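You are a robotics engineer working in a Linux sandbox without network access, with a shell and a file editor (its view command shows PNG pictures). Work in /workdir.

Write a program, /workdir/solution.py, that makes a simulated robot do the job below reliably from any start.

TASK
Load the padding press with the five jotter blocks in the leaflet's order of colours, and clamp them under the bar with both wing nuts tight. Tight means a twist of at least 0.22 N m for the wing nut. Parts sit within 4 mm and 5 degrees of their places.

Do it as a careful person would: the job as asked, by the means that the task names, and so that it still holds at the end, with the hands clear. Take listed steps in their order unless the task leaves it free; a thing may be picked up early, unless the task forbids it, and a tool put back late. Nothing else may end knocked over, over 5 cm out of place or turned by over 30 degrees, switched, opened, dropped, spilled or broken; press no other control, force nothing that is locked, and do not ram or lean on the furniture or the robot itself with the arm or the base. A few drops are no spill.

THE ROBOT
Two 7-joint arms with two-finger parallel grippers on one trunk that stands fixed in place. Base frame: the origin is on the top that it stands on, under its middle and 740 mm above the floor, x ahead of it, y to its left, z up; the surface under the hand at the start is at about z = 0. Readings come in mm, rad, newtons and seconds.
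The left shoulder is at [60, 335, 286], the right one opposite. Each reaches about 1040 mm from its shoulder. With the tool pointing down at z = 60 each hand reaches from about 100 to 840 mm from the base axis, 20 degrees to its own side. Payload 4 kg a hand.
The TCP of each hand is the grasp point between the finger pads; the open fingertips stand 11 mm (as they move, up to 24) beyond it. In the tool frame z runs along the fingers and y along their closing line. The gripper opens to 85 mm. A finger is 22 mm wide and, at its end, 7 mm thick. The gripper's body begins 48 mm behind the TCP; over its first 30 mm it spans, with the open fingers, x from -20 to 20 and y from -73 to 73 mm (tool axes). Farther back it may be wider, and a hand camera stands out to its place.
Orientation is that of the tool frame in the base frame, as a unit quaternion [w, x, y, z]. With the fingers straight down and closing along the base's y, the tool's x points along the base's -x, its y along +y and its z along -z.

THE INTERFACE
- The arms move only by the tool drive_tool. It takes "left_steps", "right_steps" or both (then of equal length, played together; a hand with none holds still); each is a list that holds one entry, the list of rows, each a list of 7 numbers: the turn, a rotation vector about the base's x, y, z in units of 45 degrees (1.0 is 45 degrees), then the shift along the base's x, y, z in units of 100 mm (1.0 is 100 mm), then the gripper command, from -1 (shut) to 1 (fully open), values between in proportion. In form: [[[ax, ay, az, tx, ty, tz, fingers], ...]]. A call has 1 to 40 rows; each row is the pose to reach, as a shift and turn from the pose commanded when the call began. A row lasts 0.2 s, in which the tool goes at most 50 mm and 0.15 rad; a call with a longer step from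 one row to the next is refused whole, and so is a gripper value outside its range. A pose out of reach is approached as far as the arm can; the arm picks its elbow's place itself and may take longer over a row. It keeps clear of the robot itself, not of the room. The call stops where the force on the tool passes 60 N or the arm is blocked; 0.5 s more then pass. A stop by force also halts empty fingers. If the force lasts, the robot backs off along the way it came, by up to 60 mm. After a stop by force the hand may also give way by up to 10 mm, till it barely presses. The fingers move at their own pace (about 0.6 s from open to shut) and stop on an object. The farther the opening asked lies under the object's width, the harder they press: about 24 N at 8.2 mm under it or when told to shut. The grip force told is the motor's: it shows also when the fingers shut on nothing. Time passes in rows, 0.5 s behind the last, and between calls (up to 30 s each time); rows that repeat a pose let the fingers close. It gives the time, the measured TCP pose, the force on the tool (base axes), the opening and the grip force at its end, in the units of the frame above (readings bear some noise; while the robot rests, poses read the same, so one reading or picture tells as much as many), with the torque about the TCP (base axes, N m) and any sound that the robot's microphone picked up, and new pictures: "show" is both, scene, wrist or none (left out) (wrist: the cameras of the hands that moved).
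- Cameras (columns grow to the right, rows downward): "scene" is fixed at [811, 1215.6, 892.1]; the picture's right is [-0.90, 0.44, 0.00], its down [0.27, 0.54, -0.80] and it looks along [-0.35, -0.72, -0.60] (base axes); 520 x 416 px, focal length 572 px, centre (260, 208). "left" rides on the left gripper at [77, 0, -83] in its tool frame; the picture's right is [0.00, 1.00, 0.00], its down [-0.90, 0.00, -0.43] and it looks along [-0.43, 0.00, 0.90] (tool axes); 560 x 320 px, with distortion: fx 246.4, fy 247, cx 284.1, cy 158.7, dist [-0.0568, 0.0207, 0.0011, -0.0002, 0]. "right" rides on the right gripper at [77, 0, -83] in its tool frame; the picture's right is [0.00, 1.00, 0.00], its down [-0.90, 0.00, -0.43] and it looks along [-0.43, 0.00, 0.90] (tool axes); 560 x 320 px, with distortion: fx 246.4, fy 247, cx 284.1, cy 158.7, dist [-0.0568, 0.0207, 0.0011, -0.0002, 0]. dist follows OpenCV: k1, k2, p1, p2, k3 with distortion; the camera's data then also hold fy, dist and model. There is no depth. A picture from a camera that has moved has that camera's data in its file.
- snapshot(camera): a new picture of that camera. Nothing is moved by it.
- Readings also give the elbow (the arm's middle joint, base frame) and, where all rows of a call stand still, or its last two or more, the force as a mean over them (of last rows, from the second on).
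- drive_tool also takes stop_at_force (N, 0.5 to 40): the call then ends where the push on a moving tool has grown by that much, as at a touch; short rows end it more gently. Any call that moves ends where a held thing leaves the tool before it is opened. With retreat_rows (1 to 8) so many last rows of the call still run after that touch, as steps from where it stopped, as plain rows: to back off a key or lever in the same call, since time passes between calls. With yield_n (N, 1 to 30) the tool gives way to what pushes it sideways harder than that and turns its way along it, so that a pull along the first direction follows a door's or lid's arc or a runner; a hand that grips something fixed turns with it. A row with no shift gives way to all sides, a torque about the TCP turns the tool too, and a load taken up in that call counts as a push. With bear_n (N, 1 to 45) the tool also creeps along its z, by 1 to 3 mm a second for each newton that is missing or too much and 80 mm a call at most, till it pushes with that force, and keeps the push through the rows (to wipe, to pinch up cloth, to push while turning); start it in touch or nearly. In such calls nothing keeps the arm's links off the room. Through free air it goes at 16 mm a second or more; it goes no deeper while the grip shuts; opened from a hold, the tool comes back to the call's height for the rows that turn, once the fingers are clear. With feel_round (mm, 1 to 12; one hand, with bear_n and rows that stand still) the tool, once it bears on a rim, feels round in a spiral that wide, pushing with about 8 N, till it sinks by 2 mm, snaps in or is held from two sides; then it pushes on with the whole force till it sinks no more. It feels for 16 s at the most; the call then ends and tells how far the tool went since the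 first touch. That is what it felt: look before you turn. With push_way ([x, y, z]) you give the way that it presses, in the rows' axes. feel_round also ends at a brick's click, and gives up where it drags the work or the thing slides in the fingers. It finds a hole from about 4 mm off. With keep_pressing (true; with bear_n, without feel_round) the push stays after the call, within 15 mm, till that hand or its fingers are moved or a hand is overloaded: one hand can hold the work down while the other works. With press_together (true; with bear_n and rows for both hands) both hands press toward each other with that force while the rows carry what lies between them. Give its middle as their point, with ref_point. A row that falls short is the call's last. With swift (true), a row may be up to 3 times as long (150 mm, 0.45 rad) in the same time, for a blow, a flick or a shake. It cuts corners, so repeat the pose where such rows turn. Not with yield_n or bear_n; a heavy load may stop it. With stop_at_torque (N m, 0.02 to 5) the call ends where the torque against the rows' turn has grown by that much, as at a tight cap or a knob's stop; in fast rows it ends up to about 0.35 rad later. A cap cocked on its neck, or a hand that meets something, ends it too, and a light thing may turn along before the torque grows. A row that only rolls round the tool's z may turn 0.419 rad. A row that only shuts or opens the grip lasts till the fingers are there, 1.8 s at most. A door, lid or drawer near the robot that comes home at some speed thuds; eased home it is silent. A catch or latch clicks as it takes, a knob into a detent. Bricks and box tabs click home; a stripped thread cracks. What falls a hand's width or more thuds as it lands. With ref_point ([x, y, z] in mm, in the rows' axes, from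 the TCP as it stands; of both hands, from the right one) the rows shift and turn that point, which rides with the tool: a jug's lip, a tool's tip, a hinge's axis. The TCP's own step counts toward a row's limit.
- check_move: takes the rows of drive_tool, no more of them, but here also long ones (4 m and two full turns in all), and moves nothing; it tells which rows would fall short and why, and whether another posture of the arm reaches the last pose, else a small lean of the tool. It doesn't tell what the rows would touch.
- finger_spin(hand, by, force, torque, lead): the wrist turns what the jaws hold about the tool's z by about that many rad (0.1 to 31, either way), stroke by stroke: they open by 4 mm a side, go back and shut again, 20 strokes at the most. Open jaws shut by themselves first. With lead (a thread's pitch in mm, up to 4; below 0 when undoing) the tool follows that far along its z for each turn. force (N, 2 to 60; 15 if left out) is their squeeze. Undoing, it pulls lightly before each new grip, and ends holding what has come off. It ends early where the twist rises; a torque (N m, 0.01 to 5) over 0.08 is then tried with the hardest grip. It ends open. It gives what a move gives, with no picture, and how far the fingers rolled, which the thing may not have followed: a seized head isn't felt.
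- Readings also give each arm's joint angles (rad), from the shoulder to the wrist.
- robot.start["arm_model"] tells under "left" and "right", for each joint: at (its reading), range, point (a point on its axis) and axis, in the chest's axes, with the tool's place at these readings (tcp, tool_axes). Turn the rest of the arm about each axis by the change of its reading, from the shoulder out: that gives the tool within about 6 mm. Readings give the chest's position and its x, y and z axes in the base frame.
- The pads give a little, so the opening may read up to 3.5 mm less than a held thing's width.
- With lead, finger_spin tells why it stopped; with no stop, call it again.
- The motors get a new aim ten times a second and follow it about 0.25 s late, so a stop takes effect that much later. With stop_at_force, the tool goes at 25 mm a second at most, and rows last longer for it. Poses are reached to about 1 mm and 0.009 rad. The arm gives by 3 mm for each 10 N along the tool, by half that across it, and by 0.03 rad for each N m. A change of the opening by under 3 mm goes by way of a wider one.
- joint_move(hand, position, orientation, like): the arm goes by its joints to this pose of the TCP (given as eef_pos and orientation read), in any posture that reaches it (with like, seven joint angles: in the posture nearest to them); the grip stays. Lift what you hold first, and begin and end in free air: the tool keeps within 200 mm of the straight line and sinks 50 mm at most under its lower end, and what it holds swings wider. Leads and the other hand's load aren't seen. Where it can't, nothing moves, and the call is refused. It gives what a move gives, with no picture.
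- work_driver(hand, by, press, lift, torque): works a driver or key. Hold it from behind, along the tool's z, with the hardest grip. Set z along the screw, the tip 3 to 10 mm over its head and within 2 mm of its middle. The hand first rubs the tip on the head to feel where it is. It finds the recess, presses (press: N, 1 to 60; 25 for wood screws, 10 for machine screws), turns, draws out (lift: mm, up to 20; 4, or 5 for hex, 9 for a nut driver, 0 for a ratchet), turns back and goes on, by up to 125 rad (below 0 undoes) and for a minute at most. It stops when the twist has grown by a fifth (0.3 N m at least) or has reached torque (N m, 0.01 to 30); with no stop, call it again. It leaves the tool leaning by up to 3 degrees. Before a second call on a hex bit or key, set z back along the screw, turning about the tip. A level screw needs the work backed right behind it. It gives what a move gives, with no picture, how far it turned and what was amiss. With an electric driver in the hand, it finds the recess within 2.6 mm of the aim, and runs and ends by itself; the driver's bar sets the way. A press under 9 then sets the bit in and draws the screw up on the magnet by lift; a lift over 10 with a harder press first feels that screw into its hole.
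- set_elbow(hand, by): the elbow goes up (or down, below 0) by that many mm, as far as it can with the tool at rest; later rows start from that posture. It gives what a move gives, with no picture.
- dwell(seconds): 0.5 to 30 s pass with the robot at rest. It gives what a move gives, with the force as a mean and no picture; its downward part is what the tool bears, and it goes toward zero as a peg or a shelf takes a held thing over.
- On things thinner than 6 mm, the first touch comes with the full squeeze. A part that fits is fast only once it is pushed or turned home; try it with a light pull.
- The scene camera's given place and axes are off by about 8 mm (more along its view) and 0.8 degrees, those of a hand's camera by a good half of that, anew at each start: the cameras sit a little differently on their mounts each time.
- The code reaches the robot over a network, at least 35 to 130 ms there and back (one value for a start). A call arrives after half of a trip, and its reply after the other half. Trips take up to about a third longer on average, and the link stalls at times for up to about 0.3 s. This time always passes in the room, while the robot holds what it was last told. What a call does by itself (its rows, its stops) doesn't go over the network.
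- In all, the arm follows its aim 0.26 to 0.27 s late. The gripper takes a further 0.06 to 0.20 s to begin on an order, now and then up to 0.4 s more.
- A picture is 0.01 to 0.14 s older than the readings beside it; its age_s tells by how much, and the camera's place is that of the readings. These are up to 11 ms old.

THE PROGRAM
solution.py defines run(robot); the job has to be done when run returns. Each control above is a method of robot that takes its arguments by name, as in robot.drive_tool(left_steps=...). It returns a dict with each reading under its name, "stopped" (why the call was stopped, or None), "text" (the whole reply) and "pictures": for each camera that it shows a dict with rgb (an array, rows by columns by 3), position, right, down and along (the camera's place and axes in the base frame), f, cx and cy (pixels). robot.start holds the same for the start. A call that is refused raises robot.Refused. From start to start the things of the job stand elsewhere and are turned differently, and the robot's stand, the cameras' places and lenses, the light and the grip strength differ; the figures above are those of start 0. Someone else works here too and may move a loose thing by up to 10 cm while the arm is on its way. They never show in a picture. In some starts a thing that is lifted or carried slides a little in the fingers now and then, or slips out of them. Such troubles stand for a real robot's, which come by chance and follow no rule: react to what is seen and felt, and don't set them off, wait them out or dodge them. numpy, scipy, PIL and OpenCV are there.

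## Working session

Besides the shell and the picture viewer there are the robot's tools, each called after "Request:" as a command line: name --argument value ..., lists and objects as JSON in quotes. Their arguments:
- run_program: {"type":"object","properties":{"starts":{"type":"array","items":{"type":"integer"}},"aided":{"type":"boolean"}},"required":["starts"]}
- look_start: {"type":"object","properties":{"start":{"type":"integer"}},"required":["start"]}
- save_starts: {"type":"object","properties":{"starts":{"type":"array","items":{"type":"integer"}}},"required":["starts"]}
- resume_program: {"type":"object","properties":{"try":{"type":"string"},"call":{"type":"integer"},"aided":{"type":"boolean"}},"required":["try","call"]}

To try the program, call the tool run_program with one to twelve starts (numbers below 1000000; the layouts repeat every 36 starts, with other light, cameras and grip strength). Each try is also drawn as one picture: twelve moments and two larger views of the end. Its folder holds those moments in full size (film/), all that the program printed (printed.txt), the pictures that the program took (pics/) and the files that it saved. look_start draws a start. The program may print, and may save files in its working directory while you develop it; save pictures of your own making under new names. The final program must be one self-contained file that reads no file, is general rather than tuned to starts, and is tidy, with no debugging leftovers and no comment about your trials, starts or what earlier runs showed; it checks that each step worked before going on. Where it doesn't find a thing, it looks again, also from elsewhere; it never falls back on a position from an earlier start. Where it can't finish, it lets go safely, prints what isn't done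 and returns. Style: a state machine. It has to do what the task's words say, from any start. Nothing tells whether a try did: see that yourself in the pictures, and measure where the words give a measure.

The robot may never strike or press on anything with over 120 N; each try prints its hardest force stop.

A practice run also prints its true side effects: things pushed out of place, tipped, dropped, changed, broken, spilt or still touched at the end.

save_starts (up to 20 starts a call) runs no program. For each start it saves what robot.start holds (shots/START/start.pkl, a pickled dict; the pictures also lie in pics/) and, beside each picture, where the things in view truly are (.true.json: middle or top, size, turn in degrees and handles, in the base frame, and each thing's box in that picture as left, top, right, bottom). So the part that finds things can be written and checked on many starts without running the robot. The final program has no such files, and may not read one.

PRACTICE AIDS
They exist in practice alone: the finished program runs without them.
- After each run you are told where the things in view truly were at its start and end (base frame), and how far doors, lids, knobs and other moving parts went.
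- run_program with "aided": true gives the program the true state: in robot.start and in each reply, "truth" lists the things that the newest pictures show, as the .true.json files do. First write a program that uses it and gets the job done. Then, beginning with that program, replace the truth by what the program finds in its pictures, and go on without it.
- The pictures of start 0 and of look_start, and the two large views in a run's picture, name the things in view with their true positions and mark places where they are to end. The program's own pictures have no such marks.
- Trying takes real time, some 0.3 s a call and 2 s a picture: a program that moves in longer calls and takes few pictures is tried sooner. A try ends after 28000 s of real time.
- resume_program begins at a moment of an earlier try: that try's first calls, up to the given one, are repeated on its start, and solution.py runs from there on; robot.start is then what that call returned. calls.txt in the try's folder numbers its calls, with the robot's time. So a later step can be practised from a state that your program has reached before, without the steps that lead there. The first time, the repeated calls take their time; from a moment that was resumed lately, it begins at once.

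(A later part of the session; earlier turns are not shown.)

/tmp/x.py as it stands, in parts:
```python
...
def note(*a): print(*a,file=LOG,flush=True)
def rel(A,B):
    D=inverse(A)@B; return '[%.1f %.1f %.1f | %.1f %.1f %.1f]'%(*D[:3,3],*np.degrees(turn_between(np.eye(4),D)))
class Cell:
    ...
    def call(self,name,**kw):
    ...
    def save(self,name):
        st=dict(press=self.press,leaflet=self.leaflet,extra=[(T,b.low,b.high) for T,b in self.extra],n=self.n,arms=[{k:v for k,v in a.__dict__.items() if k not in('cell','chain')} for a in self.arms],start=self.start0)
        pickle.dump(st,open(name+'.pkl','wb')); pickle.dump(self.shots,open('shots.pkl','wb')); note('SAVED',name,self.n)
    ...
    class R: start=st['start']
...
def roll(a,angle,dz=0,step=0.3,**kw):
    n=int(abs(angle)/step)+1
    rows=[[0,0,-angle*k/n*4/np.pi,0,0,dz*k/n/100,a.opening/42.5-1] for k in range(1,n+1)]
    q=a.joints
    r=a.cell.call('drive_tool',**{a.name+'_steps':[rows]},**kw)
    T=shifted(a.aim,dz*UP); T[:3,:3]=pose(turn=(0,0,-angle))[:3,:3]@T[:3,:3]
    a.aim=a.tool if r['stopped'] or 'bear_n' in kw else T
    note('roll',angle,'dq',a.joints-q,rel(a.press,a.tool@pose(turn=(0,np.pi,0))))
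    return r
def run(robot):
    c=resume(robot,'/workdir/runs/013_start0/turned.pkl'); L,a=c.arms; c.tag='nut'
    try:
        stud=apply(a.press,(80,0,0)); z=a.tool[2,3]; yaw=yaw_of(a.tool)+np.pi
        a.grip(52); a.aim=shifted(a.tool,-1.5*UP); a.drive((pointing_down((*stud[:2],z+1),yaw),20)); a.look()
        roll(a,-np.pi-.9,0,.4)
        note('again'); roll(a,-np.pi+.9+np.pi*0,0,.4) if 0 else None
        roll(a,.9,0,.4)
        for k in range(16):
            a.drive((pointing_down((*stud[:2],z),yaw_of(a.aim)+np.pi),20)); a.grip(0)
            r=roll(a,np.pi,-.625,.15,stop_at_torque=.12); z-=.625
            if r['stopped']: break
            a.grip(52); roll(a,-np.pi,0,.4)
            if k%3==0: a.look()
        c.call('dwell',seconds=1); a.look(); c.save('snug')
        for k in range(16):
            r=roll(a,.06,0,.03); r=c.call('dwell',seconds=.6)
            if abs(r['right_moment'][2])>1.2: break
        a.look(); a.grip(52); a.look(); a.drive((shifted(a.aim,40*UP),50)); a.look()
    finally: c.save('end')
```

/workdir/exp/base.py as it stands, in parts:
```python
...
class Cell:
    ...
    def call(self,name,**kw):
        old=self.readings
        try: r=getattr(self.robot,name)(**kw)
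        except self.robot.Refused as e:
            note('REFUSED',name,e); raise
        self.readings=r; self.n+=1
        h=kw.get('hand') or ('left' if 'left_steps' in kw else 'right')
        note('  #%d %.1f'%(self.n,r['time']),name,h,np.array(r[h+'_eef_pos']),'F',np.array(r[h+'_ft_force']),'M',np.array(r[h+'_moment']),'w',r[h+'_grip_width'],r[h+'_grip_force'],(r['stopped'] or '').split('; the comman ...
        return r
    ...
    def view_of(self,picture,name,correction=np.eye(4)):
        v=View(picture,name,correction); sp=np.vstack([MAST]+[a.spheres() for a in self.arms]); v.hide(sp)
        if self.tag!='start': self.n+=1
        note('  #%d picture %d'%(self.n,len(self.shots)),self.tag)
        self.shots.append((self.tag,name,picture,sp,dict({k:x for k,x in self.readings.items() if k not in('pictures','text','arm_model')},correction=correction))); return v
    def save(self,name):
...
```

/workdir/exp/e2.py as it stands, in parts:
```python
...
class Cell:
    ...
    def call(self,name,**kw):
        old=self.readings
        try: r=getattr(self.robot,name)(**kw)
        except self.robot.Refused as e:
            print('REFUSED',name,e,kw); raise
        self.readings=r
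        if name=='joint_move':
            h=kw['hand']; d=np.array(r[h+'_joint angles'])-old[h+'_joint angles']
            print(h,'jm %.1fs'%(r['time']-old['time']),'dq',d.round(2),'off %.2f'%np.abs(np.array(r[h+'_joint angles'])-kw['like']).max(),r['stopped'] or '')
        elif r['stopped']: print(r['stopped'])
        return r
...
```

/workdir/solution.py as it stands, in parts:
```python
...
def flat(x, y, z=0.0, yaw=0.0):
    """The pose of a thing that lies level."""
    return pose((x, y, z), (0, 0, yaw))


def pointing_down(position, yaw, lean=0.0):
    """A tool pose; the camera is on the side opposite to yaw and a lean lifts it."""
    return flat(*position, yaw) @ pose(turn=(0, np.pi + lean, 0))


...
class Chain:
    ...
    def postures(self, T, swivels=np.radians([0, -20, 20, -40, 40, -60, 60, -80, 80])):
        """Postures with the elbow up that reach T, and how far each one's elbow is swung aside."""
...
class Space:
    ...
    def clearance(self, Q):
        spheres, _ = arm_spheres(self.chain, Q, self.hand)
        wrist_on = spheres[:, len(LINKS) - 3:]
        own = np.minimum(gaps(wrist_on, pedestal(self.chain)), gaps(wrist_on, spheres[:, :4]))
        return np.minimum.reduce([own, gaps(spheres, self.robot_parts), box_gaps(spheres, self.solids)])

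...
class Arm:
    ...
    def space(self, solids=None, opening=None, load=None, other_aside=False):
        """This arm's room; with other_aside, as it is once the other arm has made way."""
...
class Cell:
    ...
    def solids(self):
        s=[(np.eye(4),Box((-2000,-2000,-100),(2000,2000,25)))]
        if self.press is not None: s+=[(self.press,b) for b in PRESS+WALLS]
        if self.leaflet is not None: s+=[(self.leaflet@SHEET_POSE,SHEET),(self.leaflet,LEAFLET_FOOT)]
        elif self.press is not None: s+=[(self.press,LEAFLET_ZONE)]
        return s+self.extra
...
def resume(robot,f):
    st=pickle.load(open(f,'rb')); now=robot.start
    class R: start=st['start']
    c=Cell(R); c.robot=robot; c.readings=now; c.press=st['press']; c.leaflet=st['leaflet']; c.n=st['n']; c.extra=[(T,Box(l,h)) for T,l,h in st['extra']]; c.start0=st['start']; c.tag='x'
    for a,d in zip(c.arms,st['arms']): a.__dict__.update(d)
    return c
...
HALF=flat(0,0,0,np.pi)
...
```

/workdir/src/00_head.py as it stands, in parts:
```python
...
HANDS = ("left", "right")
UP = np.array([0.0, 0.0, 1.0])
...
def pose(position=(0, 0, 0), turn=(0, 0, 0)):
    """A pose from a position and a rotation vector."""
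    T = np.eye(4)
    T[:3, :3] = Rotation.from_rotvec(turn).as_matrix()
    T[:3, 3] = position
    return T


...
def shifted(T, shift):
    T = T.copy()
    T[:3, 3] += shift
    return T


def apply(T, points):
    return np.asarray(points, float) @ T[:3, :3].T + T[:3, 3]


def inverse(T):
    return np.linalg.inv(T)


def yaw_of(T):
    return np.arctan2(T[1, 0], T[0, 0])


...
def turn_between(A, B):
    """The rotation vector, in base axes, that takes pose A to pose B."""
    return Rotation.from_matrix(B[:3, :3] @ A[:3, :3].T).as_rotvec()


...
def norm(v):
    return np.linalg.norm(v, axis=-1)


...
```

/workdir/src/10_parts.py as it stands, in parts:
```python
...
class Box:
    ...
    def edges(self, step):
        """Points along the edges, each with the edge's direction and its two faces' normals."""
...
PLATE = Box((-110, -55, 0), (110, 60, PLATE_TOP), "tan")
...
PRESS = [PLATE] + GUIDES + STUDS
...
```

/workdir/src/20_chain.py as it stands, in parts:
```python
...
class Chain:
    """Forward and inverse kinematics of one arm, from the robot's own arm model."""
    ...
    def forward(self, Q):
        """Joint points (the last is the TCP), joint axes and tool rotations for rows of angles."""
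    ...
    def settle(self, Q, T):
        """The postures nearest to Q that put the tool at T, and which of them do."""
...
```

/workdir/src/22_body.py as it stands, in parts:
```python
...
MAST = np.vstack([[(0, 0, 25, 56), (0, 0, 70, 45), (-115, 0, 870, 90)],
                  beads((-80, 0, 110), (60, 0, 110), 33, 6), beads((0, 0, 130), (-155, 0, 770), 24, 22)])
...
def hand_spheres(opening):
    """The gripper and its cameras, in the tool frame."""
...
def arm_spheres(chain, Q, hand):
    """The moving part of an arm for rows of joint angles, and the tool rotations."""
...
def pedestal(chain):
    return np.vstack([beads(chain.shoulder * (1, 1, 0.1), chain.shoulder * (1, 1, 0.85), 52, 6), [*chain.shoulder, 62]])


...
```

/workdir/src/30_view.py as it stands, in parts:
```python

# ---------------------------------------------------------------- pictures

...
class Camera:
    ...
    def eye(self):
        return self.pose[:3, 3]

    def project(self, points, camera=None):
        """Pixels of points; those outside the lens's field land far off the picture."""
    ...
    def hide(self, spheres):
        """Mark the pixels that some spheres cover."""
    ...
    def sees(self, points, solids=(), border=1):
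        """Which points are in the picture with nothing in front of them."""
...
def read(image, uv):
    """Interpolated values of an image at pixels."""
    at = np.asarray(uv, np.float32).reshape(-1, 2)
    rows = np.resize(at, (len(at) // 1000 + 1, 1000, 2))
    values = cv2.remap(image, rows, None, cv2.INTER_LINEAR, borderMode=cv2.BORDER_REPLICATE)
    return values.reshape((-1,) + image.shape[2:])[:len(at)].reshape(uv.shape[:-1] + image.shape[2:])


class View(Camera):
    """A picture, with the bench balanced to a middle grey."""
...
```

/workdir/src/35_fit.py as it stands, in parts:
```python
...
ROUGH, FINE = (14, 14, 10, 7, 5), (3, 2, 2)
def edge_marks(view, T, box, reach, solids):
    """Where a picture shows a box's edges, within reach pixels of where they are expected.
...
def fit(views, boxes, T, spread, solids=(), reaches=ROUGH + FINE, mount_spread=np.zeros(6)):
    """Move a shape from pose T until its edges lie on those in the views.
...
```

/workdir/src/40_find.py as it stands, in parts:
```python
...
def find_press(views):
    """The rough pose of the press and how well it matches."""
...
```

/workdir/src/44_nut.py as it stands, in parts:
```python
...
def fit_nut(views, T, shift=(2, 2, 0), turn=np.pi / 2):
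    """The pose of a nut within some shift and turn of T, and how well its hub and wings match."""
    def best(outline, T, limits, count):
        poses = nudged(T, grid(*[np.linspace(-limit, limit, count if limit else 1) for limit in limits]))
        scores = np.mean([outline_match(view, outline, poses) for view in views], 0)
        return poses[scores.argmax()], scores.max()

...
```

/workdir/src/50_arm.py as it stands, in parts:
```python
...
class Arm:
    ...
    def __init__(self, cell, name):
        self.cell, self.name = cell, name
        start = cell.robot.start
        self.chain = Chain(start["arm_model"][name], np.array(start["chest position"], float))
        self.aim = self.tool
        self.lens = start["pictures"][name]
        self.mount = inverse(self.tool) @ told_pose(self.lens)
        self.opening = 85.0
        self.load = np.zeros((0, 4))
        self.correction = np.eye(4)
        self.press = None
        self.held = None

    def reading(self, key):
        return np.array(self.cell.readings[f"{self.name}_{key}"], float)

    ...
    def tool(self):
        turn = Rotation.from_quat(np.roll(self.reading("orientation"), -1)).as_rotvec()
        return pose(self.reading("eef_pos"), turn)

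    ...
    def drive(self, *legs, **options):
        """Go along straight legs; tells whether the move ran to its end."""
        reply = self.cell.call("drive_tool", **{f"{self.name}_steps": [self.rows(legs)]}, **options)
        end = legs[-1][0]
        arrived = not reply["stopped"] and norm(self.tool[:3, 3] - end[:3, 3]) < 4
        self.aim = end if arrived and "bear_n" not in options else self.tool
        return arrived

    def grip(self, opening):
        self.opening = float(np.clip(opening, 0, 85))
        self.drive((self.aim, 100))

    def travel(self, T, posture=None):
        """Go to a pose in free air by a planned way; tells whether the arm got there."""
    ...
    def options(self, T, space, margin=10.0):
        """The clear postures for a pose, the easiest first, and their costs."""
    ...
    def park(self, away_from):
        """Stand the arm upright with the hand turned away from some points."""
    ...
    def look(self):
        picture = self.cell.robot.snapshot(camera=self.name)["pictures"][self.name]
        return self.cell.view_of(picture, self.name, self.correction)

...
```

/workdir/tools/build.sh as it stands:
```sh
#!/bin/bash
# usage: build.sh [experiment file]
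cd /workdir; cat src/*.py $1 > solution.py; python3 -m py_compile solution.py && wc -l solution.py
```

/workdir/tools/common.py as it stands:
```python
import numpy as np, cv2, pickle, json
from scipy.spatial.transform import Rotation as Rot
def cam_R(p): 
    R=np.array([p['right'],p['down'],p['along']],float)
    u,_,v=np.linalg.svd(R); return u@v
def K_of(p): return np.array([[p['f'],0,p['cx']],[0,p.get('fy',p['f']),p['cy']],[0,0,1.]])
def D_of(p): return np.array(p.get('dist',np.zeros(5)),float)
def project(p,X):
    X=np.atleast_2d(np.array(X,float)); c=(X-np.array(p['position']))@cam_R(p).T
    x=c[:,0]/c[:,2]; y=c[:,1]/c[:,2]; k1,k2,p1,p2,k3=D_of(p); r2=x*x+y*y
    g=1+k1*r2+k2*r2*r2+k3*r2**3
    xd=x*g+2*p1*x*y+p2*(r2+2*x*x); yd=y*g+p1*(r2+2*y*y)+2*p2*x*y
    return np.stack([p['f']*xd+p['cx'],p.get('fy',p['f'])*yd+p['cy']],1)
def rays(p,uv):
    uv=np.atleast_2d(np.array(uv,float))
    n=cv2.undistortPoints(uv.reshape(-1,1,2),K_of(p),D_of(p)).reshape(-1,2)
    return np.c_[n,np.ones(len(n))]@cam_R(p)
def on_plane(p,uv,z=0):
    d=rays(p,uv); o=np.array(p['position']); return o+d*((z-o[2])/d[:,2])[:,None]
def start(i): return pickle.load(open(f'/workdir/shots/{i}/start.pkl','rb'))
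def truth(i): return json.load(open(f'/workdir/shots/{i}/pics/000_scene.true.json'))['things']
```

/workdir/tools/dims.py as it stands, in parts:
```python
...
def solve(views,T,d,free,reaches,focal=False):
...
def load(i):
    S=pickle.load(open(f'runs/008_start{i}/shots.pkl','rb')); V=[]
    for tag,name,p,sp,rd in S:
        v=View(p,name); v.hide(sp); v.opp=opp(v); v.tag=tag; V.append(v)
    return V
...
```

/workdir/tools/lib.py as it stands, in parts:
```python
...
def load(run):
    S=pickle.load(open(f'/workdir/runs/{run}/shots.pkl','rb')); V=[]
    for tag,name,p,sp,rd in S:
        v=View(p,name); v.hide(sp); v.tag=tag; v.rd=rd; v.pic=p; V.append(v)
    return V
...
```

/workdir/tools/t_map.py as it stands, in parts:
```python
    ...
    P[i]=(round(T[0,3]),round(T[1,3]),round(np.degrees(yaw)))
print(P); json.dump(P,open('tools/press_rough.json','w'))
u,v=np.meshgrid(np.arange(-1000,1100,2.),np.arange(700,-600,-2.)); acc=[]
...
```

View /workdir/view/a.png

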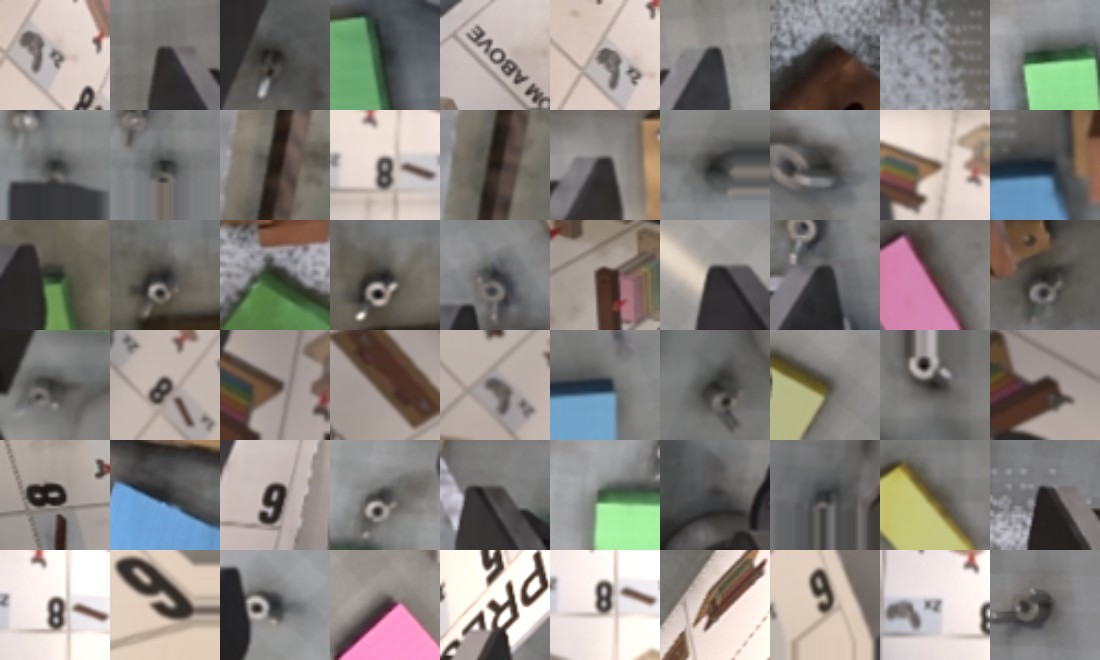

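```bash
cd /workdir; head -c 400 tools/press_rough.json; cat > tools/t.py <<'E'
from lib import *
S=pickle.load(open('runs/013_start0/shots.pkl','rb'))
ch=Chain(start(0)['arm_model']['right'],np.array(start(0)['chest position']))
q=np.array([1.19,.58,0,1.5,0,1.06,2.48]); P,_,R=ch.forward(q); T=np.eye(4); T[:3,:3]=R[0]; T[:3,3]=P[0,7]
for k in range(3):
    q0=q
    for j in range(6): T=T@pose(turn=(0,0,1.7/6)); q=ch.settle(q,T)[0][0]
    print(q-q0)
# press poses by fine fit from the start pictures
out={}
PR=json.load(open('tools/press_rough.json'))
for i in range(36):
    s=start(i); V=[]
    class R_: pass
    chains={h:Chain(s['arm_model'][h],np.array(s['chest position'])) for h in HANDS}
    sp=np.vstack([MAST]+[np.vstack([pedestal(chains[h]),arm_spheres(chains[h],np.array(s[h+'_joint angles']),hand_spheres(85))[0][0]]) for h in HANDS])
    for n,p in s['pictures'].items(): v=View(p,n); v.hide(sp); V.append(v)
    T,sc=find_press(V); o='%d %.2f %s %.0f'%(i,sc,T[:2,3],np.degrees(yaw_of(T))) if T is not None else '%d none'%i
    if T is not None:
        for v in V:
            if v.sees(apply(T,PLATE.edges(4.0)[:,0])).mean()>.3:
                T2,_,sh,n=fit([v],PRESS,T,(20,20,0,0,0,.15),mount_spread=(4,4,7,.01,.01,.01),reaches=(10,7,5,3,2,2)); o+=' | %s %s %.1f %.2f %d'%(v.name[0],T2[:2,3].round(),np.degrees(yaw_of(T2)),sh,n)
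    print(o,'   R',np.round(PR[str(i)] if isinstance(PR,dict) else PR[i]))
E
python3 tools/t.py
```

```text
{"0": [291, 186, -135], "1": [175, -150, -90], "2": [275, -250, -90], "3": [225, 0, -90], "4": [39, 114, 135], "5": [306, 192, -135], "6": [24, 120, 135], "7": [228, 123, -135], "8": [225, 0, -90], "9": [219, -201, -90], "10": [276, 252, -90], "11": [300, 189, -135], "12": [275, -250, -90], "13": [225, -100, -90], "14": [219, -90, -90], "15": [275, -250, -90], "16": [282, -240, -90], "17": [273, 1[ 0.27  0.02  0.43  0.01 -0.27  0.03 -1.47]
[ 0.24  0.09  0.43  0.01 -0.28  0.09 -1.47]
[ 0.15  0.17  0.4   0.01 -0.28  0.18 -1.48]
0 1.38 [300. 189.] -132 | s [300. 199.] -135.0 0.73 277 | r [301. 194.] -135.2 0.89 314 | l [301. 195.] -135.1 0.66 188    R [ 291  186 -135]
1 1.14 [ 177. -138.] -90 | s [ 181. -135.] -89.4 0.77 291 | r [ 177. -152.] -89.9 0.89 200    R [ 175 -150  -90]
2 1.45 [ 279. -249.] -91 | s [ 272. -252.] -90.5 0.79 325 | r [ 278. -249.] -90.3 0.73 206    R [ 275 -250  -90]
3 1.20 [222.   6.] -88 | r [223.  -1.] -89.7 0.88 159    R [225   0 -90]
4 1.37 [ 39. 114.] 128 | s [ 44. 117.] 134.3 0.85 292    R [ 39 114 135]
5 1.34 [309. 195.] -135 | s [303. 175.] -135.2 0.76 276 | r [303. 190.] -135.0 0.88 327 | l [302. 197.] -135.6 0.64 174    R [ 306  192 -135]
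6 1.41 [ 24. 114.] 131 | s [ 39. 114.] 135.6 0.81 248    R [ 24 120 135]
7 1.40 [228. 123.] -138 | s [221. 120.] -135.0 0.80 342 | r [230. 118.] -134.4 0.88 168 | l [233. 126.] -134.9 0.69 181    R [ 228  123 -135]
8 1.02 [228.   6.] -93 | s [232.  19.] -91.2 0.67 211 | r [229.   2.] -89.9 0.80 179    R [225   0 -90]
9 1.29 [ 222. -213.] -91 | s [ 228. -215.] -89.7 0.71 261 | r [ 221. -204.] -90.1 0.88 180    R [ 219 -201  -90]
10 1.28 [276. 243.] -91 | s [278. 240.] -90.5 0.59 203 | r [274. 249.] -90.1 0.82 238 | l [278. 255.] -89.8 0.68 206    R [276 252 -90]
11 1.17 [300. 189.] -135 | s [299. 201.] -135.0 0.78 301 | r [298. 192.] -135.0 0.80 299 | l [306. 191.] -135.0 0.77 214    R [ 300  189 -135]
12 1.39 [ 276. -246.] -94 | s [ 273. -241.] -89.8 0.74 224 | r [ 276. -246.] -90.2 0.80 243    R [ 275 -250  -90]
13 1.29 [ 225. -105.] -87 | s [ 224. -104.] -90.4 0.69 238 | l [228. -99.] -90.0 0.76 217    R [ 225 -100  -90]
14 1.25 [219. -90.] -87 | s [214. -96.] -89.4 0.78 253 | l [227. -96.] -90.4 0.55 130    R [219 -90 -90]
15 1.16 [ 267. -240.] -87 | r [ 269. -252.] -89.7 0.80 153 | l [ 277. -251.] -89.4 0.92 72    R [ 275 -250  -90]
16 1.28 [ 282. -237.] -86 | s [ 283. -238.] -90.0 0.73 133 | r [ 281. -243.] -90.3 0.83 240 | l [ 279. -239.] -90.1 0.86 61    R [ 282 -240  -90]
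17 1.30 [273. 153.] -90 | s [276. 152.] -90.0 0.78 320 | r [276. 150.] -89.3 0.75 223 | l [270. 152.] -90.3 0.80 191    R [273 150 -90]
18 1.13 [ 291. -240.] -94 | s [ 292. -240.] -89.6 0.79 333 | l [ 276. -252.] -89.9 0.90 63    R [ 275 -250  -90]
19 1.19 [249.  99.] -90 | s [238.  84.] -90.3 0.75 304 | r [242. 101.] -89.7 0.34 72    R [225 100 -90]
20 0.74 [255.  84.] 73 | s [258.  83.] 73.3 0.66 77 | r [251.  82.] 71.6 0.41 50    R [225 100 -90]
21 0.98 [ 240. -192.] 111 | s [ 252. -193.] 107.8 0.54 88 | r [ 234. -194.] 105.0 0.40 50    R [ 225 -200  -90]
22 1.24 [294. 261.] -134 | s [281. 260.] -135.0 0.88 333 | r [295. 262.] -134.8 0.79 272 | l [299. 263.] -135.7 0.68 190    R [ 294  261 -135]
23 1.28 [276. 246.] -93 | s [277. 243.] -90.5 0.81 335 | r [276. 243.] -89.7 0.78 232 | l [267. 246.] -89.3 0.86 145    R [276 246 -90]
24 0.54 [384. 270.] -171 | s [382. 272.] -171.3 0.33 92 | r [374. 284.] 175.4 0.23 55 | l [376. 288.] 175.3 0.28 50    R [275 150 -90]
25 1.18 [288.  54.] -177 | s [290.  58.] 179.8 0.84 321 | r [295.  72.] 179.9 0.91 139 | l [283.  48.] -174.9 0.31 70    R [ 291   57 -180]
26 1.42 [231. 105.] -93 | s [236. 105.] -90.4 0.79 331 | r [235. 101.] -90.2 0.84 188    R [225 100 -90]
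27 1.40 [303. 183.] -134 | s [309. 184.] -135.3 0.88 222 | r [302. 193.] -135.3 0.84 297 | l [300. 194.] -134.7 0.71 84    R [ 303  183 -135]
28 1.33 [270. 147.] -89 | s [264. 149.] -90.7 0.76 279 | r [277. 150.] -90.1 0.79 234 | l [272. 145.] -89.8 0.90 56    R [275 150 -90]
29 1.44 [ 270. -249.] -87 | s [ 273. -251.] -89.6 0.86 319 | r [ 274. -249.] -90.3 0.84 216    R [ 275 -250  -90]
30 1.32 [ 309. -198.] -45 | s [ 308. -196.] -45.0 0.82 312 | r [ 300. -194.] -45.3 0.70 187 | l [ 303. -193.] -44.5 0.78 292    R [ 306 -195  -45]
31 1.28 [ 261. -261.] -93 | s [ 257. -257.] -90.0 0.76 299 | r [ 262. -251.] -101.2 0.39 93 | l [ 275. -254.] -90.1 0.87 61    R [ 267 -261  -90]
32 1.32 [228. -48.] -93 | s [231. -53.] -90.3 0.87 212    R [225 -50 -90]
33 1.34 [273. 153.] -93 | s [280. 149.] -90.2 0.66 138 | r [273. 152.] -89.8 0.80 243 | l [274. 145.] -90.1 0.72 134    R [275 150 -90]
34 1.40 [273. 249.] -87 | s [276. 252.] -89.7 0.73 301 | r [274. 244.] -89.9 0.77 230 | l [274. 251.] -89.7 0.96 64    R [275 250 -90]
35 1.26 [ 312. -162.] -43 | s [ 310. -166.] -44.1 0.64 264    R [ 309 -162  -45]
```

```bash
cd /workdir; cat > tools/t.py <<'E'
import sys; sys.path.insert(0,'tools'); sys.path.insert(0,'.')
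import os; os.chdir('/tmp')
from common import start
sys.path.insert(0,'/workdir')
from solution import *
class R: start=start(0)
c=resume(R,'/workdir/runs/011_start0/end.pkl')
N=flat(12,-134,0,np.radians(-121))
for a in c.arms:
    sp=a.space(c.solids()[1:],36,other_aside=True)
    for f in (np.eye(4),HALF):
        for lean in (0,.3,-.3,.6,-.6):
            Q,_=a.chain.postures(N@f@pointing_down((0,0,26),0,lean)); print(a.name,f[0,0].round(),lean,len(Q),sp.clearance(Q).max().round() if len(Q) else '')
E
python3 tools/t.py
```

```text
left 1.0 0 12 6.0
left 1.0 0.3 12 35.0
left 1.0 -0.3 13 -14.0
left 1.0 0.6 9 31.0
left 1.0 -0.6 13 -33.0
left -1.0 0 13 49.0
left -1.0 0.3 13 33.0
left -1.0 -0.3 13 41.0
left -1.0 0.6 12 -2.0
left -1.0 -0.6 11 31.0
right 1.0 0 0 
right 1.0 0.3 0 
right 1.0 -0.3 15 -14.0
right 1.0 0.6 0 
right 1.0 -0.6 13 -33.0
right -1.0 0 0 
right -1.0 0.3 15 33.0
right -1.0 -0.3 0 
right -1.0 0.6 12 -2.0
right -1.0 -0.6 0 
```

```bash
cd /workdir; python3 - <<'E'
s=open('/workdir/exp/e4.py').read()
s=s[:s.index('def run(')].replace("    note('roll',angle,'dq',a.joints-q,rel(a.press,a.tool@pose(turn=(0,np.pi,0))))\n","")+'''
def goto(a,T,speed=30):
    for k in range(3):
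        a.drive((T,speed))
        if norm(a.tool[:3,3]-T[:3,3])<1.0: break
        a.aim=a.tool
def posture_at(a,xy,z,want,yaws):
    sp=a.space(); best=[]
    for yaw in yaws:
        T=pointing_down((*xy,z),yaw); Q,cost=a.options(T,sp)
        if len(Q): best.append((abs(Q[0,6]*a.chain.signs[6]-want)+cost[0],yaw,Q[0]))
    return min(best,key=lambda t:t[0])[1:]
def fasten(c,a,N,side):
    G=pointing_down((0,0,25.7),0); a.grip(36)
    note(a.travel(shifted(N@G,90*UP))); N2,h,w=fit_nut([a.look()],N,(6,6,0),.3); note('hover',rel(N,N2),h,w)
    a.drive((shifted(N2@G,28*UP),100)); N,h,w=fit_nut([a.look()],N2,(3,3,0),.2); note('low',rel(N2,N),h,w)
    a.drive((shifted(N@G,4*UP),100),(N@G,10),stop_at_force=5); H=inverse(a.tool)@N; a.grip(0); H[1,3]=0
    a.drive((shifted(a.aim,110*UP),100))
    stud=apply(a.press,(80*side,0,0))[:2]
    yaw,q=posture_at(a,stud,176,-2.6,np.radians(range(0,360,10)))
    note(a.travel(pointing_down((*stud,176),yaw),q)); v=a.look(); v.hidden[:]=0
    N2,h,w=fit_nut([v],a.tool@H,(3,0,0),0); note('in hand',rel(a.tool@H,N2),h,w,H[:3,3])
    at=lambda z: flat(*stud,z,yaw)@inverse(H)
    a.drive((at(128),50),(at(118),3),stop_at_force=3); note('touch',rel(a.press,a.tool@H),c.readings['stopped']); z0=a.tool[2,3]
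    for k in range(8): roll(a,.65,0,bear_n=5); note('ENGAGE',k,'%.2f'%(a.tool[2,3]-z0))
    a.drive((shifted(a.aim,6*UP),3),stop_at_force=9); h=124.1+a.tool[2,3]-z0; note('pull',h)
    yaw=yaw_of(a.tool)+np.pi; a.grip(52); a.aim=a.tool
    a.drive((shifted(a.aim,5*UP),20)); a.aim=a.tool
    # back to the start of a stroke
    roll(a,-np.pi,0,.25); yaw=yaw_of(a.aim)+np.pi
    return dict(stud=stud,h=h,yaw=yaw,side=side)
def stroke(a,n,angle=np.pi,step=.25,**kw):
    goto(a,pointing_down((*n['stud'],n['h']+25.7),n['yaw'])); a.grip(0); z=a.tool[2,3]
    r=roll(a,angle,-angle/2/np.pi*1.25,step,**kw); n['h']-=angle/2/np.pi*1.25; note('STROKE h=%.2f dz=%.2f'%(n['h'],a.tool[2,3]-z))
    a.grip(52); roll(a,-angle,0,.25)
def feel_height(c,a,n):
    # fingertips on the wing tops, then on the bar
    a.drive((pointing_down((*n['stud'],n['h']+56),n['yaw']),50)); a.grip(24)
    a.drive((pointing_down((*n['stud'],n['h']+51),n['yaw']+np.pi/2*-1),50)); a.look()
    a.drive((shifted(a.aim,-10*UP),2),stop_at_force=3); c.call('dwell',seconds=1); note('WING',a.tool[2,3],a.reading('ft_force'),'est',n['h'])
    a.drive((shifted(a.aim,15*UP),30)); a.aim=a.tool
def run(robot):
    c=resume(robot,'/workdir/runs/011_start0/end.pkl'); L,R=c.arms; c.tag='nut'; nuts=[]
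    try:
        for a,N,side in ((R,flat(243.3,-149.1,0,np.radians(-87)),1),(L,flat(12,-134,0,np.radians(59)),-1)):
            if a is L: R.drive((shifted(R.aim,80*UP),100)); R.park([c.press[:3,3],L.chain.shoulder,N[:3,3],np.array([250,-100,0])])
            n=fasten(c,a,N,side); nuts.append(n)
            while n['h']>117.6: stroke(a,n)
            a.look(); feel_height(c,a,n)
        pickle.dump(nuts,open('nuts.pkl','wb'))
    finally: c.save('end')
'''
open('/workdir/exp/e6.py','w').write(s)
E
cat exp/base.py exp/e6.py > /tmp/x.py; tools/build.sh /tmp/x.py
```

```text
1083 solution.py
```

Request:
resume_program --try "011_start0" --call 149

```text
start 0: the program ran to its end; ended at 613 s after 144 calls; force stops 0; side effects: none; picture: runs/015_start0/film.png
truly, at the start (base frame, mm): jotter block middle [513.0, 239.0, 8.0], turned -83.0 degrees; jotter block middle [67.0, 194.0, 8.0], turned -44.0 degrees; jotter block middle [376.0, 432.0, 8.0], turned 81.0 degrees; jotter block middle [615.0, 385.0, 8.0], turned 140.0 degrees; jotter block middle [528.0, 535.0, 8.0], turned 12.0 degrees; pressing bar middle [267.0, 22.0, 9.0], turned -178.0 degrees; wing nut middle [241.0, -149.0, 11.0], turned -87.0 degrees; leaflet middle [589.0, 5.0, 133.0], turned -145.0 degrees
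truly, at the end (base frame, mm): jotter block middle [301.0, 194.0, 26.0], turned -135.0 degrees; jotter block middle [301.0, 194.0, 42.0], turned -135.0 degrees; jotter block middle [300.0, 196.0, 58.0], turned 45.0 degrees; jotter block middle [300.0, 195.0, 74.0], turned 45.0 degrees; jotter block middle [301.0, 195.0, 90.0], turned 45.0 degrees; pressing bar middle [301.0, 195.0, 107.0], turned -135.0 degrees; wing nut middle [244.0, 138.0, 129.0], turned -78.0 degrees; wing nut middle [357.0, 251.0, 128.0], turned -145.0 degrees; leaflet middle [589.0, 5.0, 133.0], turned -145.0 degrees; glue bottle middle [237.0, -477.0, 88.0], turned -135.0 degrees
```

```bash
cd /workdir; d=$(ls -d runs/015*); grep -v '^  #' $d/log.txt | cut -c1-300 | paste -sd' ' | fold -w 220;  grep -B1 'STROKE' $d/log.txt | grep '#' | cut -c1-140
```

```text
True hover [-0.4 -0.2 0.0 | 0.0 0.0 -2.1] 0.8355329243363308 0.3809152139885983 low [0.0 0.0 0.0 | 0.0 0.0 1.0] 0.7976170183512077 0.5309636542385582 True in hand [2.6 0.0 -0.0 | -0.0 0.0 0.0] 0.5098673627510134 0.259110
60450098344 [-0.1  0.  25.8] touch [79.9 0.5 124.6 | 0.3 0.3 175.4] stopped in row 15 (right hand): the force on the tool changed by as much as was asked; the commanded pose now lies on the row's line, as far along as th
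e tool got ENGAGE 0 -0.10 ENGAGE 1 -0.10 ENGAGE 2 -0.10 ENGAGE 3 -0.20 ENGAGE 4 -1.80 ENGAGE 5 -2.10 ENGAGE 6 -2.20 ENGAGE 7 -2.40 pull 121.70000000000002 STROKE h=121.08 dz=-0.70 STROKE h=120.45 dz=-0.70 STROKE h=119.83
 dz=-0.80 STROKE h=119.20 dz=-0.80 STROKE h=118.58 dz=-0.40 STROKE h=117.95 dz=-0.70 STROKE h=117.33 dz=-0.50 WING 164.1 [-0.2 -1.1 -0.3] est 117.32500000000002 True hover [-0.4 0.8 0.0 | 0.0 0.0 -0.2] 0.8578495886435664
 0.40950304928171166 low [0.2 -0.2 0.0 | 0.0 0.0 -0.5] 0.815774130682984 0.4431044959487067 True in hand [-0.4 0.0 0.0 | -0.0 0.0 -0.0] 0.6823876630722228 0.4833261540125848 [ 0.33  0.   25.1 ] touch [-79.4 0.8 122.7 | -
0.3 0.0 85.5] stopped in row 13 (left hand): the force on the tool changed by as much as was asked; the commanded pose now lies on the row's line, as far along as the tool got ENGAGE 0 -0.20 ENGAGE 1 -0.50 ENGAGE 2 -0.70
 ENGAGE 3 -0.80 ENGAGE 4 -1.10 ENGAGE 5 -1.50 ENGAGE 6 -2.00 ENGAGE 7 -2.10 pull 121.99999999999994 STROKE h=121.37 dz=-0.70 STROKE h=120.75 dz=-0.80 STROKE h=120.12 dz=-0.50 STROKE h=119.50 dz=-0.50 STROKE h=118.87 dz=-
0.50 STROKE h=118.25 dz=-0.90 STROKE h=117.62 dz=-0.30 STROKE h=117.00 dz=-0.30 WING 163.1 [0.7 0.6 0. ] est 116.99999999999994 SAVED end 293
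  #175 377.1 drive_tool right [244.2 137.4 146.6] F [-4.5 -1.7  0.8] M [-0.01 -0.01  0.04] w 18.2 24.1  
  #181 388.2 drive_tool right [244.  137.3 146.4] F [-3.8 -0.7 -0.1] M [-0.03 -0.03  0.04] w 18.0 23.5  
  #186 398.2 drive_tool right [244.1 137.6 145.8] F [-4.  -3.9  1.7] M [-0.12  0.09  0.05] w 18.2 23.4  
  #192 409.3 drive_tool right [243.9 137.9 144.8] F [-3.5 -0.5  2.4] M [0.01 0.1  0.02] w 18.2 24.0  
  #197 419.8 drive_tool right [244.3 137.8 143.6] F [-2.9 -1.6  0.2] M [ 0.04 -0.01  0.03] w 18.2 23.5  
  #202 429.8 drive_tool right [244.2 137.7 143.1] F [-2.5 -2.6  0.6] M [-0.03 -0.04  0.02] w 18.0 24.2  
  #207 439.6 drive_tool right [244.  138.  142.5] F [-3.7 -0.7 -0.5] M [ 0.05 -0.02  0.05] w 18.2 23.5  
  #248 526.5 drive_tool left [357.6 251.3 147.1] F [ 2.8 -1.5 -0.1] M [-0.05 -0.07  0.03] w 17.0 23.7  
  #253 536.1 drive_tool left [356.9 251.1 146.7] F [-1.2 -2.6  0.3] M [-0.01  0.   -0.03] w 16.5 24.8  
  #258 546.2 drive_tool left [357.3 251.1 146.2] F [ 2.3 -1.3  2.2] M [-0.07 -0.09  0.  ] w 16.4 24.0  
  #263 555.8 drive_tool left [356.2 251.  145.9] F [ 0.3 -1.2 -0.6] M [-0.02  0.04  0.04] w 16.7 23.9  
  #268 565.4 drive_tool left [357.4 251.4 144.4] F [ 1.3 -4.6 -0.2] M [0.08 0.05 0.02] w 16.7 23.9  
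  #273 575.8 drive_tool left [357.3 251.1 144.1] F [-0.3 -3.   2.3] M [-0.1  -0.04  0.02] w 17.0 24.3  
  #278 585.5 drive_tool left [356.8 251.1 143.3] F [ 2.5 -4.5  0. ] M [0.04 0.   0.05] w 16.8 24.0  
  #283 595.6 drive_tool left [357.6 251.2 143.2] F [ 1.5 -2.2  0.3] M [-0.03 -0.05  0.  ] w 16.4 23.9  
```

```bash
cd /workdir; cat > tools/t.py <<'E'
from lib import *
def fit2(views,T,tilt,ptilt=0):
    spread=np.r_[20,20,0,ptilt,ptilt,.15,4,4,7,.01,.01,.01,tilt,tilt]; x=np.zeros(14); free=np.flatnonzero(spread)
    tools=[np.array(v.rd[v.name+'_eef_pos']) for v in views]
    def poses(x):
        c=x*spread; return T@pose(c[:3],c[3:6]),[pose(p,(c[12],c[13],0))@pose(-p)@v.told@pose(c[6:9],c[9:12]) for v,p in zip(views,tools)]
    def misses(x):
        th,C=poses(x); return np.concatenate([(v.project(apply(th,m[0]),c)*m[1]).sum(1)-m[2] for v,c,m in zip(views,C,marks)])
    for reach in ROUGH+FINE+(2,):
        th,C=poses(x)
        for v,c in zip(views,C): v.pose=c
        marks=[[np.concatenate(p) for p in zip(*[edge_marks(v,th,b,reach,[(th,b) for b in PRESS]) for b in PRESS if b.colour])] for v in views]
        trust,miss=np.concatenate([m[3] for m in marks]),misses(x)
        J=np.array([(misses(x+1e-3*np.eye(14)[k])-miss)/1e-3 for k in free]).T; step=np.zeros(len(free))
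        for scale in reach*np.geomspace(1,.25,8):
            w=trust/(scale**2+(miss+J@step)**2)/4; step=np.linalg.solve(J.T@(J*w[:,None])+np.eye(len(free)),-J.T@(w*miss)-x[free])
        x[free]+=step
    c=x*spread; return poses(x)[0],c,np.median(abs(misses(x)))
for run in ['011_start0']+[f'008_start{i}' for i in (0,3,4,11,25,35)]:
    V=load(run)
    for h in HANDS:
        P=[v for v in V if v.tag=='press' and v.name==h]; T0,sc=find_press(P); o=''
        for tilt in (0,.01):
            T,c,m=fit2(P,T0,tilt); o+='| %s %.2f mount %s %s tilt %s m %.3f '%(T[:2,3].round(1),np.degrees(yaw_of(T)),c[6:9].round(1),np.degrees(c[9:12]).round(1),np.degrees(c[12:]),m)
        print(run[-4:],h[0],o)
E
python3 tools/t.py
```

```text
art0 l | [300.4 195.1] -135.15 mount [-0.3 -2.4  7.2] [0.1 0.3 0.2] tilt [0. 0.] m 0.203 | [300.4 194.8] -135.15 mount [-0.3 -2.4  7.2] [0.1 0.2 0.2] tilt [-0.11 -0.01] m 0.204 
art0 r | [302.6 194.9] -135.27 mount [ 0.2  3.9 -9.9] [-0.4 -0.  -0. ] tilt [0. 0.] m 0.195 | [302.7 194.7] -135.15 mount [ 0.   3.9 -9.9] [-0.4  0.  -0.1] tilt [-0.09 -0.04] m 0.192 
art0 l | [300.3 195.2] -135.08 mount [ 0.1 -2.7  7.4] [0.  0.2 0.1] tilt [0. 0.] m 0.205 | [300.3 194.7] -135.06 mount [ 0.  -2.7  7.4] [-0.   0.2  0.1] tilt [-0.17  0.01] m 0.201 
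art0 r | [302.7 195. ] -135.29 mount [ 0.2  3.8 -9.8] [-0.4 -0.  -0. ] tilt [0. 0.] m 0.206 | [302.6 194.6] -135.28 mount [ 0.2  3.6 -9.9] [-0.4 -0.  -0. ] tilt [-0.15  0.01] m 0.200 
art3 l | [225.6  -0.1] -89.57 mount [-2.2  0.6 -2.9] [-0.1  0.1 -0. ] tilt [0. 0.] m 0.252 | [225.7   0.2] -89.52 mount [-2.2  0.5 -2.9] [-0.1  0.1 -0.1] tilt [ 0.1  -0.04] m 0.244 
art3 r | [226.   -1.1] -90.34 mount [ 0.4  1.9 -6.3] [-0.3 -0.1  0.2] tilt [0. 0.] m 0.241 | [226.  -1.] -90.26 mount [ 0.3  1.8 -6.3] [-0.3 -0.1  0.1] tilt [ 0.06 -0.01] m 0.241 
art4 l | [ 53.1 123.4] 134.59 mount [-4.1 -0.5 -5.1] [0.1 0.2 0.2] tilt [0. 0.] m 0.217 | [ 53.3 123.4] 134.61 mount [-4.2 -0.5 -5. ] [0.1 0.2 0.2] tilt [ 0.01 -0.04] m 0.212 
art4 r | [ 52.2 122.8] 135.29 mount [-2.5  6.7  4.3] [-0.2  0.  -0.2] tilt [0. 0.] m 0.163 | [ 52.3 122.6] 135.31 mount [-2.4  6.7  4.2] [-0.1  0.  -0.2] tilt [-0.05 -0.02] m 0.155 
rt11 l | [301.  194.3] -134.88 mount [ 3.2 -3.9 -1.1] [ 0.3  0.1 -0.1] tilt [0. 0.] m 0.206 | [300.9 193.9] -134.88 mount [ 3.2 -4.  -1.1] [ 0.3  0.1 -0.1] tilt [-0.14  0.03] m 0.198 
rt11 r | [299.6 195.2] -134.49 mount [ 0.2  2.3 -5.6] [ 0.1  1.  -0.1] tilt [0. 0.] m 0.189 | [299.5 195. ] -134.43 mount [ 0.1  2.4 -5.5] [ 0.1  1.  -0.1] tilt [-0.08  0.04] m 0.178 
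rt25 l | [299.9  74.9] -179.90 mount [-3.3 -3.8 -6.8] [ 0.  -0.1  0.2] tilt [0. 0.] m 0.193 | [300.1  74.8] -179.70 mount [-3.5 -3.7 -6.8] [ 0. -0.  0.] tilt [-0.05 -0.11] m 0.192 
rt25 r | [300.1  73.7] 179.63 mount [ 0.1  4.9 -4.4] [-0.2  0.3  0.1] tilt [0. 0.] m 0.171 | [300.2  73.7] 179.63 mount [ 0.1  4.9 -4.4] [-0.2  0.3  0.1] tilt [-0.01 -0.03] m 0.175 
rt35 l | [ 300.7 -194.5] -44.99 mount [-4.  -1.6 -0.2] [ 0.1  0.2 -0.1] tilt [0. 0.] m 0.210 | [ 300.7 -194. ] -45.17 mount [-3.8 -1.6 -0.4] [0.  0.1 0.1] tilt [ 0.15 -0.05] m 0.207 
rt35 r | [ 302.3 -195.1] -45.07 mount [1.6 0.5 2.8] [ 0.2 -0.3 -0.2] tilt [0. 0.] m 0.220 | [ 302.1 -194.5] -45.34 mount [1.9 0.7 2.5] [ 0.2 -0.4  0.1] tilt [0.22 0.  ] m 0.205 
```

```bash
cd /workdir; cat > tools/t.py <<'E'
from lib import *
for run in ('011_start0','015_start0'):
  V=load(run)
  for v in V:
    if v.name!='right': continue
    h=v.name; T=pose(v.rd[h+'_eef_pos'],Rotation.from_quat(np.roll(v.rd[h+'_orientation'],-1)).as_rotvec())
    ch=Chain(start(0)['arm_model'][h],np.array(start(0)['chest position'])); P,_,R=ch.forward(np.array(v.rd[h+'_joint angles']))
    M=inverse(T)@v.told; print(v.tag,T[:3,3],'yaw %.0f'%np.degrees(yaw_of(T)),M[:3,3],np.degrees(turn_between(np.eye(4),M)),'told-nominal',v.eye-apply(T,(76.8,-.5,-83.2)),'fk-read',P[0,7]-T[:3,3])
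E
python3 tools/t.py; sed -n '/pull 121.7/,/h=119.83/p' runs/015_start0/log.txt | cut -c1-130
```

```text
start [371.   61.7 272.1] yaw 180 [ 75.   -0.1 -82.8] [-20.08 -19.94  88.4 ] told-nominal [ 1.8  0.4 -0.4] fk-read [ 0.25 -0.79  0.4 ]
press [309.  190.1 183.5] yaw 45 [ 78.56   1.14 -82.5 ] [-19.94 -20.05  88.32] told-nominal [ 2.41  0.09 -0.7 ] fk-read [-0.12  0.18 -0.36]
press [304.8 190.1 183.6] yaw 135 [ 75.71   1.48 -82.62] [-19.9  -19.93  88.41] told-nominal [ 2.17  0.62 -0.57] fk-read [ 0.17 -0.05 -0.56]
press [289.6 179.3 230.8] yaw -155 [ 75.04  -0.63 -82.71] [-20.03 -19.89  88.42] told-nominal [ 1.65  0.62 -0.48] fk-read [ 0.19 -0.2  -0.29]
press [309.3 186.2 183.2] yaw -45 [ 78.   -1.6 -82.8] [-20.01 -20.07  88.35] told-nominal [ 1.63 -0.06 -0.4 ] fk-read [-0.03  0.1  -0.26]
pick [ 61.8 199.6 133.4] yaw 136 [ 75.77   1.09 -82.65] [-20.01 -19.9   88.23] told-nominal [ 1.72  0.54 -0.81] fk-read [-0.99  0.05 -0.17]
pick [ 61.  199.3  59. ] yaw 136 [ 75.51   1.66 -82.83] [-20.09 -19.9   88.36] told-nominal [ 2.34  0.74 -0.68] fk-read [-0.09  0.37 -0.27]
place [307.6 202.5 173.7] yaw 45 [ 78.1    0.97 -82.26] [-19.93 -19.99  88.32] told-nominal [ 2.1   0.01 -0.57] fk-read [-0.08  0.15  0.09]
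place [305.4 198.5 126.2] yaw 45 [ 78.     0.97 -82.21] [-19.86 -20.    88.34] told-nominal [ 2.05 -0.04 -0.62] fk-read [-0.64  0.94  0.5 ]
place [305.7 199.6  58.4] yaw 45 [ 78.02   0.82 -82.48] [-19.92 -19.85  88.38] told-nominal [ 1.9   0.04 -0.37] fk-read [ 0.06 -0.13 -0.35]
check [306.5 198.2 200.5] yaw 45 [ 78.36   0.89 -82.38] [-19.91 -19.86  88.38] told-nominal [ 2.2   0.24 -0.37] fk-read [-0.46 -0.37 -0.59]
nut [ 235.5 -149.1   61.1] yaw 3 [ 78.95  -0.09 -82.38] [-19.98 -19.99  88.39] told-nominal [ 2.08 -0.29 -1.04] fk-read [-0.12  0.24  0.06]
nut [ 241.4 -153.9   61.4] yaw 93 [ 77.14   1.54 -82.56] [-19.94 -19.9   88.3 ] told-nominal [ 2.02  0.37 -0.67] fk-read [-0.44 -0.13  0.17]
nut [256.5 128.3 153.8] yaw 135 [ 75.43   1.58 -82.37] [-19.91 -19.9   88.38] told-nominal [ 2.5   0.43 -0.68] fk-read [ 1.15 -0.68  0.4 ]
nut [ 243.5 -149.2  115.6] yaw 93 [ 77.24   1.65 -82.39] [-20.07 -19.99  88.35] told-nominal [ 2.12  0.55 -0.8 ] fk-read [-0.83 -0.09 -0.17]
nut [ 243.8 -148.6   54.1] yaw 91 [ 77.32   1.38 -82.84] [-19.91 -19.93  88.44] told-nominal [ 1.87  0.55 -0.37] fk-read [-0.54  0.37  0.23]
nut [245.6 139.1 175.4] yaw -140 [ 75.36  -1.09 -82.63] [-20.06 -19.99  88.43] told-nominal [ 1.49  0.47 -0.56] fk-read [ 0.54 -0.07 -0.21]
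nut [246.1 138.1 143. ] yaw 103 [ 76.76   2.15 -82.54] [-19.96 -20.    88.54] told-nominal [ 2.6   0.55 -0.65] fk-read [ 0.9  -0.36  0.27]
nut [245.7 138.5 168. ] yaw 12 [ 78.46   0.03 -82.61] [-19.96 -20.01  88.33] told-nominal [ 1.74 -0.17 -0.59] fk-read [-0.08  0.57  0.91]
pull 121.70000000000002
  #170 367.3 drive_tool right [244.4 136.6 148. ] F [-0.2 -1.3 -0.1] M [-0.01  0.04  0.01] w 51.9 0.1  
  #171 368.3 drive_tool right [245.  138.7 157.7] F [ 0.1  0.8 -0.1] M [0.   0.02 0.  ] w 51.9 0.1  
  #172 371.6 drive_tool right [246.1 137.9 157.3] F [ 0.  -0.1 -0.3] M [ 0.03  0.01 -0.05] w 51.9 0.0  
  #173 372.6 drive_tool right [246.2 138.8 147.5] F [ 0.6 -0.5 -0.6] M [ 0.   -0.01 -0.01] w 51.9 0.1  
  #174 373.8 drive_tool right [243.8 138.3 147.3] F [-2.4 -1.8  0.1] M [-0.01  0.04  0.01] w 18.2 23.8  
  #175 377.1 drive_tool right [244.2 137.4 146.6] F [-4.5 -1.7  0.8] M [-0.01 -0.01  0.04] w 18.2 24.1  
STROKE h=121.08 dz=-0.70
  #176 378.8 drive_tool right [244.1 137.4 146.6] F [ 0.3 -0.3 -0.8] M [ 0.03  0.   -0.01] w 52.0 0.2  
  #177 382.1 drive_tool right [246.8 138.5 146.1] F [-0.2  1.1 -0.3] M [ 0.03 -0.03  0.  ] w 52.0 0.1  
  #178 382.9 drive_tool right [246.7 138.4 145.9] F [ 0.6 -0.1 -0.5] M [ 0.   -0.01  0.02] w 52.0 0.1  
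  #179 383.7 drive_tool right [245.7 138.8 147.1] F [ 0.  -0.6  0.5] M [ 0.03 -0.02 -0.02] w 52.0 0.0  
  #180 384.9 drive_tool right [243.9 138.6 147.1] F [-3.1 -0.1  1.2] M [-0.03 -0.03  0.  ] w 18.0 23.6  
  #181 388.2 drive_tool right [244.  137.3 146.4] F [-3.8 -0.7 -0.1] M [-0.03 -0.03  0.04] w 18.0 23.5  
STROKE h=120.45 dz=-0.70
  #182 389.4 drive_tool right [245.5 138.5 146. ] F [ 0.3  0.5 -0.1] M [0.04 0.   0.02] w 52.0 0.1  
  #183 392.7 drive_tool right [245.2 138.7 146.8] F [ 0.   0.5 -0.4] M [-0.02 -0.04  0.  ] w 52.0 0.1  
  #184 393.5 drive_tool right [245.3 138.5 146.4] F [0.1 0.4 0.2] M [-0.02  0.    0.02] w 52.0 0.0  
  #185 394.7 drive_tool right [244.2 138.  146.6] F [-2.4 -0.6  0.4] M [-0.04 -0.03  0.02] w 18.2 23.4  
  #186 398.2 drive_tool right [244.1 137.6 145.8] F [-4.  -3.9  1.7] M [-0.12  0.09  0.05] w 18.2 23.4  
STROKE h=119.83 dz=-0.80
```

```bash
cd /workdir; python3 - <<'E'
s=open('/workdir/exp/e6.py').read()
s=s[:s.index('def run(')]+'''
def run(robot):
    c=resume(robot,'/workdir/runs/015_start0/end.pkl'); a,R=c.arms; c.tag='nut'
    nuts=[dict(stud=apply(a.press,(80,0,0))[:2],h=118.,yaw=np.radians(-78)),dict(stud=apply(a.press,(-80,0,0))[:2],h=117.,yaw=np.radians(-145))]
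    try:
        a.drive((shifted(a.aim,25*UP),50)); a.grip(52)
        for k,limit in enumerate((.13,.13,.13,.13,.2,.2,.3,.3,.3,.3,.4,.4,.4,.4)):
            n=nuts[k%2]
            yaw,q=posture_at(a,n['stud'],185,-1.4,[n['yaw'],n['yaw']+np.pi])
            a.travel(pointing_down((*n['stud'],185),yaw),q)
            if k in(0,1,8,9): a.look()
            goto(a,pointing_down((*n['stud'],n['h']+25.7),yaw),60); a.grip(0); M=[]; z=a.tool[2,3]
            for j in range(12):
                r=roll(a,np.pi/12,-1.25/24,.14); M.append(r['left_moment'][2]); n['h']-=1.25/24
                if M[-1]>limit and np.mean(M[-2:])>limit*.85: break
            n['yaw']=yaw_of(a.tool)+np.pi
            note('NUT',k%2,'h %.2f dz %.1f w %.1f'%(n['h'],a.tool[2,3]-z,a.width),np.array(M),r['text'][r['text'].find('sound'):][:60] if 'sound' in r['text'] else '')
            a.grip(52); a.drive((shifted(a.aim,42*UP),80))
    finally: c.save('end')
'''
open('/workdir/exp/e7.py','w').write(s)
E
cat exp/base.py exp/e7.py > /tmp/x.py; tools/build.sh /tmp/x.py
```

```text
1092 solution.py
```

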